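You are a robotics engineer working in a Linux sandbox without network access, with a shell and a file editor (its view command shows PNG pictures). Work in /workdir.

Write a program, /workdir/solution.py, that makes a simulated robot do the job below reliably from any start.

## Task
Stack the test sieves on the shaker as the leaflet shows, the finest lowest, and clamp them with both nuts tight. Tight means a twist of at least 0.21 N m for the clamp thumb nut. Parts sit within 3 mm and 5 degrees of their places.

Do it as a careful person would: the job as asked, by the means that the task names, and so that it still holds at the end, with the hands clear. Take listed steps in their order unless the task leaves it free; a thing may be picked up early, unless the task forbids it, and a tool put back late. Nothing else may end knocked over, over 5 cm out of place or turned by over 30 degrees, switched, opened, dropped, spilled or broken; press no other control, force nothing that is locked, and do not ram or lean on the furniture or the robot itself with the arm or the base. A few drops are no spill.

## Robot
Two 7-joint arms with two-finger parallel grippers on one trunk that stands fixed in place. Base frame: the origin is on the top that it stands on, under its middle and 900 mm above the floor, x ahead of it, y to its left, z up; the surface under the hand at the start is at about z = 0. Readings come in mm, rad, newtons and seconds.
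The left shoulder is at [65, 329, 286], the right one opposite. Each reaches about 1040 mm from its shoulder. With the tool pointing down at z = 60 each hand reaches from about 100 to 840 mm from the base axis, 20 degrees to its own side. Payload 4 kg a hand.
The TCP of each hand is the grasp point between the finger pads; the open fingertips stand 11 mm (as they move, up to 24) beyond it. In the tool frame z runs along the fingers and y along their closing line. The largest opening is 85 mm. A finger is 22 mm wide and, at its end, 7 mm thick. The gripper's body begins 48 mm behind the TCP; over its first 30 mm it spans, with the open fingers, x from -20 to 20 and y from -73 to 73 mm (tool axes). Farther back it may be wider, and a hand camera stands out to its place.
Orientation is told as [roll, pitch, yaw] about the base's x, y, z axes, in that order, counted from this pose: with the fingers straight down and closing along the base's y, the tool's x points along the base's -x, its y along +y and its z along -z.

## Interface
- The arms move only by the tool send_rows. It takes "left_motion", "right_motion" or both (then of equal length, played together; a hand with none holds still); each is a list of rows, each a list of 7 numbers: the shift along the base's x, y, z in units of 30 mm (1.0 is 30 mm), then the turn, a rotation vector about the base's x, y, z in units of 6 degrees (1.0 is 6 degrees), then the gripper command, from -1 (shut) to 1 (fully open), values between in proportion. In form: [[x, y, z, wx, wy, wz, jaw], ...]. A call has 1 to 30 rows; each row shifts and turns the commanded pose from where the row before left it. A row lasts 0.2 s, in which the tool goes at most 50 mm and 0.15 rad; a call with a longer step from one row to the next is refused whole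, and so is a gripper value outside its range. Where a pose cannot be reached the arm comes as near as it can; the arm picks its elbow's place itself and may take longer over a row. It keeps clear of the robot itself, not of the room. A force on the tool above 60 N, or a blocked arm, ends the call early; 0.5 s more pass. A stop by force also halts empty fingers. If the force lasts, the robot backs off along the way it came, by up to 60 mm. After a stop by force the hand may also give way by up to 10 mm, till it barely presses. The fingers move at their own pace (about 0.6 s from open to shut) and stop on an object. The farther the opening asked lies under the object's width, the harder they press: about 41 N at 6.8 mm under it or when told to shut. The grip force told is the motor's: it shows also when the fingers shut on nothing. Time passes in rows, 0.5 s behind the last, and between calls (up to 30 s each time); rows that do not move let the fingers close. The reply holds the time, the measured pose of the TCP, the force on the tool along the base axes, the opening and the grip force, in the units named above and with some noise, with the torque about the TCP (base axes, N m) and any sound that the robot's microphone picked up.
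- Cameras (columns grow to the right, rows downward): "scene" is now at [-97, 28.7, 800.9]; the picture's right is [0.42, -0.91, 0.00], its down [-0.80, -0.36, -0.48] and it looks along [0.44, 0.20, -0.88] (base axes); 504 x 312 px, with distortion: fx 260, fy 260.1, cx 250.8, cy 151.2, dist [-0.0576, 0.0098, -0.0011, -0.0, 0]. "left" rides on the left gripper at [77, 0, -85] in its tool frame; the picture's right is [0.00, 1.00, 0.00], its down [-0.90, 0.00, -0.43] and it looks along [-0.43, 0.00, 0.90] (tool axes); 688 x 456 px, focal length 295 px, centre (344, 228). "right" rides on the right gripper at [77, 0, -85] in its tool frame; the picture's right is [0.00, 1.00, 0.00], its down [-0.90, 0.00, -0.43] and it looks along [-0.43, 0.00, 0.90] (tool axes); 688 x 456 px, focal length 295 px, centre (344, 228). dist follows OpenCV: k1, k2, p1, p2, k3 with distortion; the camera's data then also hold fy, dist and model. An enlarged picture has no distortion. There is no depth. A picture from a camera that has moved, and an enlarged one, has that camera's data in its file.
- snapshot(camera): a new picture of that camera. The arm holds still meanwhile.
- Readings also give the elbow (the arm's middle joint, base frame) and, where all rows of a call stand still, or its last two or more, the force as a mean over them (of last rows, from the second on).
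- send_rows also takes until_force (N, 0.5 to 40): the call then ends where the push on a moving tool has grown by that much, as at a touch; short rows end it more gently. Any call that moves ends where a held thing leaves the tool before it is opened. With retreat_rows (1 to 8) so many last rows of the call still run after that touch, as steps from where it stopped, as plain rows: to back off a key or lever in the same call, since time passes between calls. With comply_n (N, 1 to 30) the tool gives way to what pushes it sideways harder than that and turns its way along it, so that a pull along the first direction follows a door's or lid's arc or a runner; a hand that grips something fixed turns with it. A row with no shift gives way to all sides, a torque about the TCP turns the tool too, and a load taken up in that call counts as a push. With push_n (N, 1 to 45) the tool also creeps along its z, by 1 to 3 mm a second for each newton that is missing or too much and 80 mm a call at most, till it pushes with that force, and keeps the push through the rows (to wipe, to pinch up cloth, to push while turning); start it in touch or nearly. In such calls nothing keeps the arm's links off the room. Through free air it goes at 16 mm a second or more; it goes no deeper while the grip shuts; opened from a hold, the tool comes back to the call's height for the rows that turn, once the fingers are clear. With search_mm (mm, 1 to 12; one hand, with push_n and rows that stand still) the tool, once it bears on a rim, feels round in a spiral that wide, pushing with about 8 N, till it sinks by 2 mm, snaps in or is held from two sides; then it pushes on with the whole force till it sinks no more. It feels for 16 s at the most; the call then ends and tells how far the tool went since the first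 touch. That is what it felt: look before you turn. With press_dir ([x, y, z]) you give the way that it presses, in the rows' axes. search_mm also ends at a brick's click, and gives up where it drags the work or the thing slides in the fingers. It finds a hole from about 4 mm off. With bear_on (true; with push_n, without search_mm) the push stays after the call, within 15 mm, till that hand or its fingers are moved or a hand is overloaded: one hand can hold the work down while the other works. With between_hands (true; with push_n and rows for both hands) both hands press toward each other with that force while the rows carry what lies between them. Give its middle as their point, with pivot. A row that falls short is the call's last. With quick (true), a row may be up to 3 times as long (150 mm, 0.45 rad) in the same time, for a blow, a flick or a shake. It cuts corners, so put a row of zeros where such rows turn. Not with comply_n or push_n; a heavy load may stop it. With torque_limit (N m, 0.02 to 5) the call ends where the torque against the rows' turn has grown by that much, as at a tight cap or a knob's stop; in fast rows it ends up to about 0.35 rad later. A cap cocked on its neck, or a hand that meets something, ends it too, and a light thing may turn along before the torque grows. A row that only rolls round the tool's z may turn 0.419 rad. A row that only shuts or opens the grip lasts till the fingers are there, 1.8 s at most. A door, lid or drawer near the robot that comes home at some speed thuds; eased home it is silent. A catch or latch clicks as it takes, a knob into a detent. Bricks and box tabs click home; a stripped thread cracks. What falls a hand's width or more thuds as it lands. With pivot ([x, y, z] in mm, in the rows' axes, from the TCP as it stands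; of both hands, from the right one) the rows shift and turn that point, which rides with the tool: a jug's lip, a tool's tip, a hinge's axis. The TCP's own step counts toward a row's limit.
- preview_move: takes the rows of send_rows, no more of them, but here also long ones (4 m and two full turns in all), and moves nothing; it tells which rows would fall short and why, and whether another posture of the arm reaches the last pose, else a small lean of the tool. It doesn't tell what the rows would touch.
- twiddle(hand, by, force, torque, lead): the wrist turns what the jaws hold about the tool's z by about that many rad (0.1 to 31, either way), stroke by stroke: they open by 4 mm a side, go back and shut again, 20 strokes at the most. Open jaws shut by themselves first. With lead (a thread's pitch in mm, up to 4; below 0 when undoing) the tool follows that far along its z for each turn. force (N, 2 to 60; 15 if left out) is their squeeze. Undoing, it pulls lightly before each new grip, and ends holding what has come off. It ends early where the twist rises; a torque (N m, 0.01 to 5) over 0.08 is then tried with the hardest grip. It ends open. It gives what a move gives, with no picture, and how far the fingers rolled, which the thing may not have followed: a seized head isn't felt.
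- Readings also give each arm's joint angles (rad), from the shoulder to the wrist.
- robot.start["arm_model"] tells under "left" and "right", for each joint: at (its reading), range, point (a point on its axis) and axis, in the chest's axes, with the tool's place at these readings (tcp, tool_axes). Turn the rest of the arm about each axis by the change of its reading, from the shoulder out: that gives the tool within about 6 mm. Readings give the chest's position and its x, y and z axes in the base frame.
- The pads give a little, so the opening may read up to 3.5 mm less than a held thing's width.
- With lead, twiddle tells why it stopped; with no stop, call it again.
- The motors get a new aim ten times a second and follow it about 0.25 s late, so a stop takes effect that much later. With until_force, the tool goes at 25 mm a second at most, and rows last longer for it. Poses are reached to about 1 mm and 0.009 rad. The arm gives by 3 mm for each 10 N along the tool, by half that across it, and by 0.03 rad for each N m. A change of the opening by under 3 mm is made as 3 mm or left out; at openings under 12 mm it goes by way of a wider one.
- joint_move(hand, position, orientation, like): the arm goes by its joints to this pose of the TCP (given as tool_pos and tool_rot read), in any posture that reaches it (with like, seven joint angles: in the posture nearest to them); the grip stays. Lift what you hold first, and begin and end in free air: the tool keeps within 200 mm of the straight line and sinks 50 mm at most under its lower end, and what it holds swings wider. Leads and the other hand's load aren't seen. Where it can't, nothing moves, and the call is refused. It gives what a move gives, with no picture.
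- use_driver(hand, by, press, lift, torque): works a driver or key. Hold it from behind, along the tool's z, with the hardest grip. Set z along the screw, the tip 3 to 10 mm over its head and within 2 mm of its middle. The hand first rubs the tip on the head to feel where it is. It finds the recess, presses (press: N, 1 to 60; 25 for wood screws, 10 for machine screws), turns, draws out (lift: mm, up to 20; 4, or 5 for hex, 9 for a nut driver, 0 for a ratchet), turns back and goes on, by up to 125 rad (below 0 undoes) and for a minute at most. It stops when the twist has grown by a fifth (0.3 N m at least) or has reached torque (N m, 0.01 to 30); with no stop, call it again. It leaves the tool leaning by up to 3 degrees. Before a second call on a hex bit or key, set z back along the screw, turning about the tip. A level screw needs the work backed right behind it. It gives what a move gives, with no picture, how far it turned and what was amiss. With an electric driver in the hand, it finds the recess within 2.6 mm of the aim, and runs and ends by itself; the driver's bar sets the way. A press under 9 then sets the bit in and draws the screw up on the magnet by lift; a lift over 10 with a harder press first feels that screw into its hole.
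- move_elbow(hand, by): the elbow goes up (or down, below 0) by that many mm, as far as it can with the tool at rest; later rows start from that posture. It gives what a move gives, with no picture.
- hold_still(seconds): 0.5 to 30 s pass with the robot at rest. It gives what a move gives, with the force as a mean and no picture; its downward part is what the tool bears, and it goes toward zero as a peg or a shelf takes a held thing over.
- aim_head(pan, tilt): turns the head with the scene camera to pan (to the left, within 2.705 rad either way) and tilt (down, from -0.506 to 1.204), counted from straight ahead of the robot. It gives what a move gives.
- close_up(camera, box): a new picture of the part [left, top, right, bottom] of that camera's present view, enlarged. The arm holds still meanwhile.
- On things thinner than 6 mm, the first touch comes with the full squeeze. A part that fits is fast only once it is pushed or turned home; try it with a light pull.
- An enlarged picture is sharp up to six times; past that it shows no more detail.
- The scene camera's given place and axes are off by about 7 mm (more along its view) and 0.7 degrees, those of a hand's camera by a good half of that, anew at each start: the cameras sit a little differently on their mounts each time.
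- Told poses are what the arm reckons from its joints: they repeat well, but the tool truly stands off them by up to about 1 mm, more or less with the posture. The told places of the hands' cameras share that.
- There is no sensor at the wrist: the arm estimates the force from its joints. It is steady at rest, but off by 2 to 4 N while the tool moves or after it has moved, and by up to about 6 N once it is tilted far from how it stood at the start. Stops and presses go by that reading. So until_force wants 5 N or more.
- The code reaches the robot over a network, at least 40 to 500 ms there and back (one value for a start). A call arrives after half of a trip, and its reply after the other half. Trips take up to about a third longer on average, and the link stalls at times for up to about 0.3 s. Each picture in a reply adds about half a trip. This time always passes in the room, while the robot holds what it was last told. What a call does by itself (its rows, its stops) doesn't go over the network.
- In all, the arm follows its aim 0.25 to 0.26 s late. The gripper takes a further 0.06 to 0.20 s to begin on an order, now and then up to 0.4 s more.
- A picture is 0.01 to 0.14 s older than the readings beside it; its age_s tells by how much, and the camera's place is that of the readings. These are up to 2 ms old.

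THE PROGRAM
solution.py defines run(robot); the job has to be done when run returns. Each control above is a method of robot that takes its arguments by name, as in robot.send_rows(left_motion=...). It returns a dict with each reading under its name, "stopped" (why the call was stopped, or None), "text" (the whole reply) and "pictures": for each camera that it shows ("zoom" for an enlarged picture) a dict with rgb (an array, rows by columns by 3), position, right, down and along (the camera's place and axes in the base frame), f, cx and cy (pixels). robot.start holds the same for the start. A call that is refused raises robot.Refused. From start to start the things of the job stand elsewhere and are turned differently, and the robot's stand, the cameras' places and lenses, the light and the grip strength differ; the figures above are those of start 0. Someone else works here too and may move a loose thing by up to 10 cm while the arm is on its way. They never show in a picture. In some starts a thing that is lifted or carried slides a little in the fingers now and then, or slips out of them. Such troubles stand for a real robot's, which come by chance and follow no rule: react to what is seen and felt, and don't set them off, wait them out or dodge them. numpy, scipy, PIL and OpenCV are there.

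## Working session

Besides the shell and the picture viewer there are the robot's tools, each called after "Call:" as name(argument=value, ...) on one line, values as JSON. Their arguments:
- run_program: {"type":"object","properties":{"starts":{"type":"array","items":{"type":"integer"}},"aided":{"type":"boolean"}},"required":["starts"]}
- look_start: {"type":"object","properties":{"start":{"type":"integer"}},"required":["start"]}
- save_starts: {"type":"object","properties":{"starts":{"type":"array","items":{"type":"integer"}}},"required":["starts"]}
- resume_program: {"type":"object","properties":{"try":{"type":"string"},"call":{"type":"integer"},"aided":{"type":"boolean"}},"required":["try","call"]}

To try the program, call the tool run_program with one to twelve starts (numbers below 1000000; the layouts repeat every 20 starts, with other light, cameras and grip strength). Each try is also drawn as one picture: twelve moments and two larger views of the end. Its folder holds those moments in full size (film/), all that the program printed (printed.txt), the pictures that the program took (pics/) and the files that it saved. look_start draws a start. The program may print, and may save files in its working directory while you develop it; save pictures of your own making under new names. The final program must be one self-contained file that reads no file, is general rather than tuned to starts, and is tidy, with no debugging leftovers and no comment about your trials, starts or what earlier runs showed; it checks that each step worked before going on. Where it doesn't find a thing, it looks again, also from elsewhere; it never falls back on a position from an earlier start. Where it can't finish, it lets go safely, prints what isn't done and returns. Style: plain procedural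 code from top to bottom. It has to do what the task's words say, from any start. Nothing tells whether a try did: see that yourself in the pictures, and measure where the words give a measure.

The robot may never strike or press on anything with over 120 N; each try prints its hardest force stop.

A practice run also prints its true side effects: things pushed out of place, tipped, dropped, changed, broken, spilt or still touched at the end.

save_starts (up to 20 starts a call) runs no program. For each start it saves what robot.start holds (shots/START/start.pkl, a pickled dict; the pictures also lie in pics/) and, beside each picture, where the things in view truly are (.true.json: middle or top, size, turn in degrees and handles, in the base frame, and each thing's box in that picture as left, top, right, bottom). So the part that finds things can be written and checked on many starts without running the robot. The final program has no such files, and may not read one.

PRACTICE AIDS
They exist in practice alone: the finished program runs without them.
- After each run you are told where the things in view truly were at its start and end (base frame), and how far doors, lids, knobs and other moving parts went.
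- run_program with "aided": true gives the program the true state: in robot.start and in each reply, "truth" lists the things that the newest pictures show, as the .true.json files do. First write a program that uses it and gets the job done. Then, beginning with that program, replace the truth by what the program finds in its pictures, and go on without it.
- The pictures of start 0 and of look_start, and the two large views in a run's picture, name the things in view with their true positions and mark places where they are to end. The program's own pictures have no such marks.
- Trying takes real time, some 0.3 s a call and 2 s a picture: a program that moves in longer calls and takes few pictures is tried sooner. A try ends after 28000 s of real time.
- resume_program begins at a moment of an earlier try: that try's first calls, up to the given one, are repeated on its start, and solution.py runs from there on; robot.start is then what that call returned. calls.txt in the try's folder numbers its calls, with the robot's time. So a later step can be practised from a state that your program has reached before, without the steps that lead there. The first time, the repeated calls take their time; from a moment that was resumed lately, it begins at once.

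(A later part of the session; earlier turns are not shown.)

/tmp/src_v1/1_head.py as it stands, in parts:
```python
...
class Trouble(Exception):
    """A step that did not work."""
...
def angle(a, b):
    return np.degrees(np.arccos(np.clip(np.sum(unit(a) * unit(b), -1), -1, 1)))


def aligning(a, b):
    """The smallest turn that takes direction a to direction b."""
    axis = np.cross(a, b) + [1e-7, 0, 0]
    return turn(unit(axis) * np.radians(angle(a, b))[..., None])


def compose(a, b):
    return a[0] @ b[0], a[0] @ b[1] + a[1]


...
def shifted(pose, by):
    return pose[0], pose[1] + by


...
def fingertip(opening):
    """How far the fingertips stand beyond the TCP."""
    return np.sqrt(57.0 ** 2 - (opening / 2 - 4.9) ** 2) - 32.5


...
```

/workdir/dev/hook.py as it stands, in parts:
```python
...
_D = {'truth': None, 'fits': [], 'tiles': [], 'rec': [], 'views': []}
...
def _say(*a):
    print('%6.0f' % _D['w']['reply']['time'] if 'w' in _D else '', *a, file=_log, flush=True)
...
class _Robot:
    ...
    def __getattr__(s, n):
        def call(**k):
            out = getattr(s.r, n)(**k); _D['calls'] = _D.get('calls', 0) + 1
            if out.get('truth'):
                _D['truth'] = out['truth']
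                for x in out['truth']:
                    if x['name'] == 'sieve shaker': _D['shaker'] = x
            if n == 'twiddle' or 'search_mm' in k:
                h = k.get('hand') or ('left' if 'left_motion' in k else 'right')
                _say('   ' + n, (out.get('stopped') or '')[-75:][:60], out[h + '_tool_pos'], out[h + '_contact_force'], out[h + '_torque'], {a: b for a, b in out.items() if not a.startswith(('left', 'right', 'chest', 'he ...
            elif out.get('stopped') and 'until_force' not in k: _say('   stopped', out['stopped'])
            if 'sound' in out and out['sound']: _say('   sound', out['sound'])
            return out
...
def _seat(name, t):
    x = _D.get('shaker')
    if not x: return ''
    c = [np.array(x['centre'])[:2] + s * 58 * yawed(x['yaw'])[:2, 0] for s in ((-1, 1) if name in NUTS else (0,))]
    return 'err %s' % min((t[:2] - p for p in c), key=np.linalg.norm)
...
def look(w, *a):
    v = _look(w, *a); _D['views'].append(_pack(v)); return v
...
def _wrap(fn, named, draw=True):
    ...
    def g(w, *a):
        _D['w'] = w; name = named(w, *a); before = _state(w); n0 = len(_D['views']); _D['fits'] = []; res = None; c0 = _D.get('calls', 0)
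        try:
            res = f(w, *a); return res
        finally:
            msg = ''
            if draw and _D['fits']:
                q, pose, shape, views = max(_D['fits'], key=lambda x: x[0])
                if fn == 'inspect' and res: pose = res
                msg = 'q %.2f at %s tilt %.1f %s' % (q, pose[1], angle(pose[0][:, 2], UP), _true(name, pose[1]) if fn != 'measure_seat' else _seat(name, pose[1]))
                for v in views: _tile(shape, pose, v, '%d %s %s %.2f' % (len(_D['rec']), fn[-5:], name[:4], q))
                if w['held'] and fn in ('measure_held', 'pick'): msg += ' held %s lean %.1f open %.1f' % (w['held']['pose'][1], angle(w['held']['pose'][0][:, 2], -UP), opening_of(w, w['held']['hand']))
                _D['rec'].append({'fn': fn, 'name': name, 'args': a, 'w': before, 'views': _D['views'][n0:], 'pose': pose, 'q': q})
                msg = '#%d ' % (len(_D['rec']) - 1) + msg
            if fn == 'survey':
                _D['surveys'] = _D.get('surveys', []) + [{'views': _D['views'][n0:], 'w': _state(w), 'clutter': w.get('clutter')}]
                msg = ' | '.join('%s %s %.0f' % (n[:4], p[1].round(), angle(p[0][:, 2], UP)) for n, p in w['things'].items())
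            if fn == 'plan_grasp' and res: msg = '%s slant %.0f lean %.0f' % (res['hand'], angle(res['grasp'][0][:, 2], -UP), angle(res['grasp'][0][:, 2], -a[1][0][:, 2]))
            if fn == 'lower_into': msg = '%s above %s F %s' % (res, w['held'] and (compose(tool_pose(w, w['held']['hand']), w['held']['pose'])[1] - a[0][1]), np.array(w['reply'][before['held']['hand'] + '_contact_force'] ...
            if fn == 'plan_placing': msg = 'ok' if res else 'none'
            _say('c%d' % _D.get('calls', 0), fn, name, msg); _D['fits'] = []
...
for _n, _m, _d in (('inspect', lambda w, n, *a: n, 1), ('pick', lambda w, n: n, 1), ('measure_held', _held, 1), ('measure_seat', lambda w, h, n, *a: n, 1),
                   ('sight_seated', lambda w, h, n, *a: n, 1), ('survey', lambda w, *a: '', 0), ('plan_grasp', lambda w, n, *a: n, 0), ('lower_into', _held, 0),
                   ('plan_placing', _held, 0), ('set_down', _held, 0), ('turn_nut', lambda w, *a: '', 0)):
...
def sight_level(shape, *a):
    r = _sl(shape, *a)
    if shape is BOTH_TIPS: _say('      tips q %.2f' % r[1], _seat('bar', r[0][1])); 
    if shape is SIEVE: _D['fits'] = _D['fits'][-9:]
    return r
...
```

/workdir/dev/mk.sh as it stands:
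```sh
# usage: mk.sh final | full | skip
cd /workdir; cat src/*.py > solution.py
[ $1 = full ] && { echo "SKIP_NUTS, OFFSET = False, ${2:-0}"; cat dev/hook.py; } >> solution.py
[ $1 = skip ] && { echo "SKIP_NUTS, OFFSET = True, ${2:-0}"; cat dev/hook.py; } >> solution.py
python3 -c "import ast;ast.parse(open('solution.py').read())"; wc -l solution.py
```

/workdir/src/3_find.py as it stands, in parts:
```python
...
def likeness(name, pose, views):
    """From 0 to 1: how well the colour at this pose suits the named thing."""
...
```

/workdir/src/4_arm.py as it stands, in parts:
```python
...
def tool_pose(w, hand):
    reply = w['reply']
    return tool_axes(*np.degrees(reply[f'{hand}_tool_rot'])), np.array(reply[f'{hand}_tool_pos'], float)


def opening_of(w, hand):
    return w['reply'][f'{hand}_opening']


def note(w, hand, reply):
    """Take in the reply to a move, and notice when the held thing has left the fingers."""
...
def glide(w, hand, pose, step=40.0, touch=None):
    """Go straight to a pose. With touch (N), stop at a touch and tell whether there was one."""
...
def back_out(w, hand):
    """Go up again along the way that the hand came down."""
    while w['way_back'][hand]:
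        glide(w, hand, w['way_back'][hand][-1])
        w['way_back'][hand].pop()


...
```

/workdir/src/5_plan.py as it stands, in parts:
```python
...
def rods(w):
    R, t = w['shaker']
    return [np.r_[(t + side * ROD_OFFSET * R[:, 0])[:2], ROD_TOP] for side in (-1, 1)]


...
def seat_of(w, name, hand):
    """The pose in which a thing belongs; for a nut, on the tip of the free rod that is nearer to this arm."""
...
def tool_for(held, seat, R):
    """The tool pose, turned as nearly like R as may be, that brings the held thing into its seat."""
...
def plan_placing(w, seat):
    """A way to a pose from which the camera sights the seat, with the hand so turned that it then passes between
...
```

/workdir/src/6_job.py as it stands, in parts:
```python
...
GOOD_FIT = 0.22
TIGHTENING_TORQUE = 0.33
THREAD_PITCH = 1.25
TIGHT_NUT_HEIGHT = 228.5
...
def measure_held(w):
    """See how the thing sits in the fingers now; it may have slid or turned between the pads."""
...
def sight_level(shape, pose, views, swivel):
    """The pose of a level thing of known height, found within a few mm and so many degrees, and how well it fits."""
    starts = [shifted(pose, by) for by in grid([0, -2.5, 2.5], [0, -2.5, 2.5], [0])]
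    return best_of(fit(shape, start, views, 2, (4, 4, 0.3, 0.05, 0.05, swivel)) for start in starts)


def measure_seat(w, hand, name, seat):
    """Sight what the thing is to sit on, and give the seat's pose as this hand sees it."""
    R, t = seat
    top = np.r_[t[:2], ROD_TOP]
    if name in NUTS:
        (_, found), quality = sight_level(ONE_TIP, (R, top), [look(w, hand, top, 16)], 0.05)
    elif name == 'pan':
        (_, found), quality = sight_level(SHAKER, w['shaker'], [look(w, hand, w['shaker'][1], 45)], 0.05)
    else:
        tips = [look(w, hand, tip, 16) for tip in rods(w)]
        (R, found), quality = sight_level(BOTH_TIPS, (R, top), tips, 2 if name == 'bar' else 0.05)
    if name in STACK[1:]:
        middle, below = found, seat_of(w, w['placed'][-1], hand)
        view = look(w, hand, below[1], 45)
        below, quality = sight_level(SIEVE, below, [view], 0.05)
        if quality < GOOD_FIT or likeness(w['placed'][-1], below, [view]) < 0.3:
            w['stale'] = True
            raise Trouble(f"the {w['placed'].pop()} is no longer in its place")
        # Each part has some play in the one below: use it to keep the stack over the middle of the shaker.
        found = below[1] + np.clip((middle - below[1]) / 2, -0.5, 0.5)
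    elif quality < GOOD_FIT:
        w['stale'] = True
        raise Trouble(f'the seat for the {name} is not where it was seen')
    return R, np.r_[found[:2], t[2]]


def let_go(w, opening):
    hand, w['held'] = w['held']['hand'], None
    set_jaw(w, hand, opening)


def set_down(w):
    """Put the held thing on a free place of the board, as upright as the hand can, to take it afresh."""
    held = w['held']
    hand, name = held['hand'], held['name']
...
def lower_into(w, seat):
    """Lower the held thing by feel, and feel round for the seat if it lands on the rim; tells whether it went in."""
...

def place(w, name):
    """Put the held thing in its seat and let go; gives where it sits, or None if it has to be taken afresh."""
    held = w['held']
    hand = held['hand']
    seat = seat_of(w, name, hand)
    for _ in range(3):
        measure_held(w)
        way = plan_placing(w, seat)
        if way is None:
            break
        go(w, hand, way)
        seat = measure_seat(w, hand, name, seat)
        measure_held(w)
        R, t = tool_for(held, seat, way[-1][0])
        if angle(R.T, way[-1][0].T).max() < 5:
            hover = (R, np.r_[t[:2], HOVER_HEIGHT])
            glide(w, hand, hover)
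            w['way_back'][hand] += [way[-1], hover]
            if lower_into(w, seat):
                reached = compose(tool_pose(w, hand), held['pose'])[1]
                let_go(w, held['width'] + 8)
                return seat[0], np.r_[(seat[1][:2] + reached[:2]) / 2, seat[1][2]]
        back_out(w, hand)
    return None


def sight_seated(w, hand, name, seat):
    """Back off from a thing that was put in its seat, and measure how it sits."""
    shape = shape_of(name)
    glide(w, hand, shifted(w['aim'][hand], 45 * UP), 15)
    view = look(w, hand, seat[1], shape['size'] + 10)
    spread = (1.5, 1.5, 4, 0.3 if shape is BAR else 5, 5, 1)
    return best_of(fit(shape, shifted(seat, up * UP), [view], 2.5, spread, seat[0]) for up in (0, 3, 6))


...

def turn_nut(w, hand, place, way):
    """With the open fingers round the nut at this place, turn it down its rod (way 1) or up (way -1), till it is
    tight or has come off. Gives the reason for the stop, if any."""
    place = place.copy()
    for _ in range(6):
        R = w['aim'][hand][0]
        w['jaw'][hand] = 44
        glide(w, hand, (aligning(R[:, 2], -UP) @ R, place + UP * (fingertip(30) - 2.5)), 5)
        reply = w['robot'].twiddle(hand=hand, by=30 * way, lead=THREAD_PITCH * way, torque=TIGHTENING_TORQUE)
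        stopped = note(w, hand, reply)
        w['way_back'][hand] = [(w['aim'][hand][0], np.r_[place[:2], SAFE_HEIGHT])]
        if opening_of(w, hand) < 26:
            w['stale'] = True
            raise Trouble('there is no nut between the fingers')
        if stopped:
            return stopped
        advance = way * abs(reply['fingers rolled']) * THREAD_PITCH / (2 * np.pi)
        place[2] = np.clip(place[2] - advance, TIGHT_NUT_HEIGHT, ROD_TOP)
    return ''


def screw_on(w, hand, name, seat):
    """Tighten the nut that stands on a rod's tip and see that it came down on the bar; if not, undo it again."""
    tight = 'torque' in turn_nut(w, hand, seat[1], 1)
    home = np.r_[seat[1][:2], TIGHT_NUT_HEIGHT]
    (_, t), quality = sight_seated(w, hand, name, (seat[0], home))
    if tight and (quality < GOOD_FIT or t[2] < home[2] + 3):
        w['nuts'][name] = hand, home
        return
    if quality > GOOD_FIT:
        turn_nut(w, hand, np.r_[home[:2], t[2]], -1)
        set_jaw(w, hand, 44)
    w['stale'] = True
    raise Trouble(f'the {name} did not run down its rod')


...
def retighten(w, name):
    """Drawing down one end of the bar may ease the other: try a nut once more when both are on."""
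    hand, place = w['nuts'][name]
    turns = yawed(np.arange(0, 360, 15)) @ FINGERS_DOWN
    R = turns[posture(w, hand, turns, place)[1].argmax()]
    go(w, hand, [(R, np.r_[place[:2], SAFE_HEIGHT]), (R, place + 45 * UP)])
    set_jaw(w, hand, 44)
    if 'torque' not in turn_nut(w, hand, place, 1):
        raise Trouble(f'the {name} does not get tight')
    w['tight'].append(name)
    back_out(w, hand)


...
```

View /tmp/m.png

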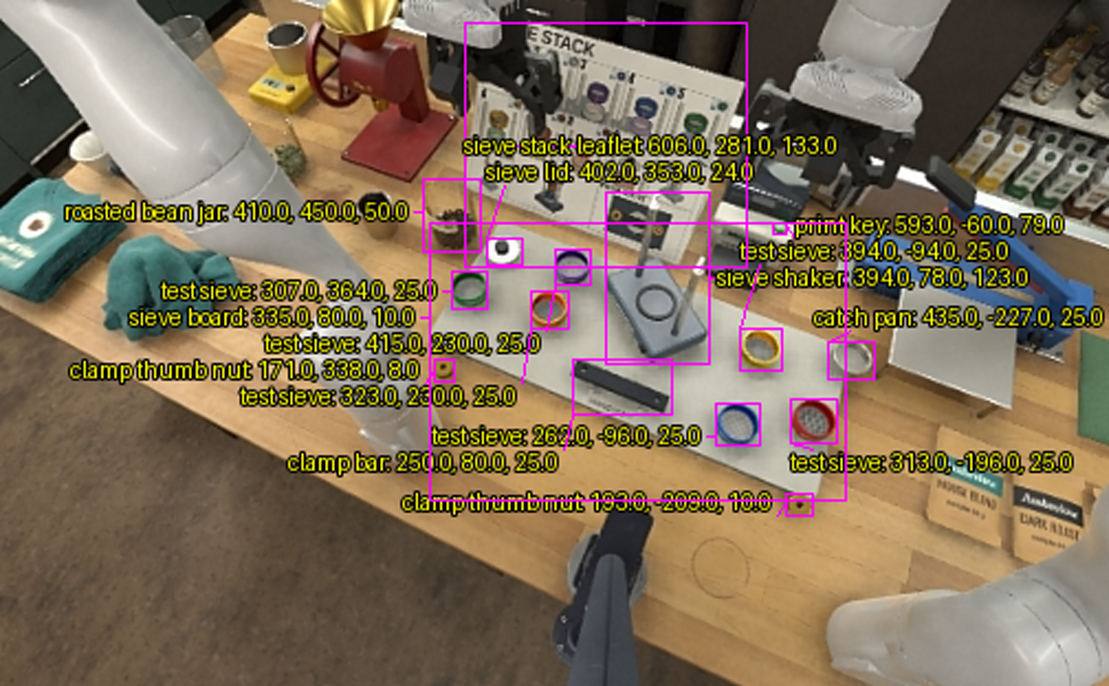

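```bash
cd /workdir
python3 - <<'E'
def sub(path, old, new):
    s=open(path).read(); assert s.count(old)==1, (path, old, s.count(old)); open(path,'w').write(s.replace(old,new))
J='src/6_job.py'
s=open(J).read()
a=s.index('def measure_seat('); b=s.index('def let_go(')
s=s[:a]+'''def measure_seat(w, hand, name, seat):
    """Sight the shaker or its rods, and give the pose in which a thing belongs as this hand sees it."""
    R, t = seat
    top = np.r_[t[:2], ROD_TOP]
    if name in NUTS:
        (_, found), quality = sight_level(ONE_TIP, (R, top), [look(w, hand, top, 16)], 0.05)
    elif name == 'pan':
        (_, found), quality = sight_level(SHAKER, w['shaker'], [look(w, hand, w['shaker'][1], 45)], 0.05)
    else:
        tips = [look(w, hand, tip, 16) for tip in rods(w)]
        (R, found), quality = sight_level(BOTH_TIPS, (R, top), tips, 2 if name == 'bar' else 0.05)
    if quality > GOOD_FIT:
        return R, np.r_[found[:2], t[2]]
    if name in STACK[1:]:
        # The held part can hide the rods; the part below is sighted as well.
        return seat
    w['stale'] = True
    raise Trouble(f'the seat for the {name} is not where it was seen')


def measure_stack(w, hand, seat):
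    """The seat, moved to right over the topmost part of the stack."""
    name = w['placed'][-1]
    below = seat_of(w, name, hand)
    view = look(w, hand, below[1], 45)
    below, quality = sight_level(SIEVE, below, [view], 0.05)
    if quality < GOOD_FIT or likeness(name, below, [view]) < 0.3:
        w['placed'].pop()
        w['stale'] = True
        raise Trouble(f'the {name} is no longer in its place')
    return seat[0], np.r_[below[1][:2], seat[1][2]]


'''+s[b:]
a=s.index('def place('); b=s.index('def sight_seated(')
s=s[:a]+'''def straighten(w, hand, seat):
    """Each part has some play in the one below: use it to bring the stack over the middle of the shaker."""
    for lift in (1.0, 0.0, -0.7):
        w['aim'][hand] = tool = tool_pose(w, hand)
        off = seat[1] - compose(tool, w['held']['pose'])[1]
        glide(w, hand, shifted(tool, np.r_[np.clip(off[:2], -0.8, 0.8), lift]))


def place(w, name):
    """Put the held thing in its seat and let go; gives the seat, or None if the thing has to be taken afresh."""
    held = w['held']
    hand = held['hand']
    seat = seat_of(w, name, hand)
    for _ in range(3):
        measure_held(w)
        way = plan_placing(w, seat)
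        if way is None:
            break
        go(w, hand, way)
        seat = measure_seat(w, hand, name, seat)
        entry = measure_stack(w, hand, seat) if name in STACK[1:] else seat
        measure_held(w)
        R, t = tool_for(held, entry, way[-1][0])
        if angle(R.T, way[-1][0].T).max() < 5:
            hover = (R, np.r_[t[:2], HOVER_HEIGHT])
            glide(w, hand, hover)
            w['way_back'][hand] += [way[-1], hover]
            if lower_into(w, entry):
                if name in STACK[1:]:
                    straighten(w, hand, seat)
                let_go(w, held['width'] + 8)
                return seat
        back_out(w, hand)
    return None


'''+s[b:]
a=s.index('def turn_nut('); b=s.index('def screw_on(')
s=s[:a]+'''def turn_nut(w, hand, place, way):
    """With the open fingers round the nut at this place, turn it down its rod till it is tight (way 1), or up till
    it comes off (way -1); tells whether it did."""
    place = place.copy()
    for torque in TIGHTENING_TORQUES if way > 0 else UNDOING_TORQUES:
        R = w['aim'][hand][0]
        w['jaw'][hand] = 44
        glide(w, hand, (aligning(R[:, 2], -UP) @ R, place + UP * (fingertip(30) - 2.5)), 5)
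        reply = w['robot'].twiddle(hand=hand, by=30 * way, lead=THREAD_PITCH * way, torque=torque)
        stopped = note(w, hand, reply) or ''
        w['way_back'][hand] = [(w['aim'][hand][0], np.r_[place[:2], SAFE_HEIGHT])]
        if opening_of(w, hand) < 26:
            w['stale'] = True
            raise Trouble('there is no nut between the fingers')
        if ('torque asked' if way > 0 else 'come off') in stopped:
            return True
        advance = reply['fingers rolled'] * THREAD_PITCH / (2 * np.pi)
        place[2] = np.clip(place[2] - advance, TIGHT_NUT_HEIGHT, ROD_TOP)
    return False


'''+s[b:]
s=s.replace("TIGHTENING_TORQUE = 0.33\n","# Each turn at a nut asks for the next torque (N m): the last ones are for fingers that slip, and still over 0.21.\nTIGHTENING_TORQUES = (0.33, 0.33, 0.33, 0.33, 0.29, 0.26)\nUNDOING_TORQUES = (0.6, 0.6, 0.6, 0.6)\n")
s=s.replace("tight = 'torque' in turn_nut(w, hand, seat[1], 1)","tight = turn_nut(w, hand, seat[1], 1)")
s=s.replace("if 'torque' not in turn_nut(w, hand, place, 1):","if not turn_nut(w, hand, place, 1):")
open(J,'w').write(s)
H='dev/hook.py'
sub(H,"('sight_seated', lambda","('measure_stack', lambda *a: 'stack', 1), ('straighten', _held, 0), ('sight_seated', lambda")
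sub(H,"            if fn == 'plan_placing'","            if fn == 'straighten': msg = 'left %s' % (w['held'] and compose(tool_pose(w, a[0]), w['held']['pose'])[1] - a[1][1])\n            if fn == 'plan_placing'")
sub(H,"    if shape is BOTH_TIPS: _say('      tips q %.2f' % r[1], _seat('bar', r[0][1])); \n","")
sub(H,"""            if out.get('truth'):""","""            if n == 'twiddle' and _D['truth']:
                c = np.array(_D['shaker']['centre'][:2]); T = s.r.snapshot(camera='scene')['truth']
                _say('   stack', ' '.join('%s%d:%d,%d' % (x['name'].split()[-1][0], x['centre'][2], *(np.array(x['centre'][:2]) - c)) for x in sorted(T, key=lambda x: x['centre'][2]) if np.linalg.norm(np.array(x['centre'][:2]) - c) < 10 and x['name'] != 'sieve shaker'))
            if out.get('truth'):""")
E
bash dev/mk.sh full
```

```text
1515 solution.py
```

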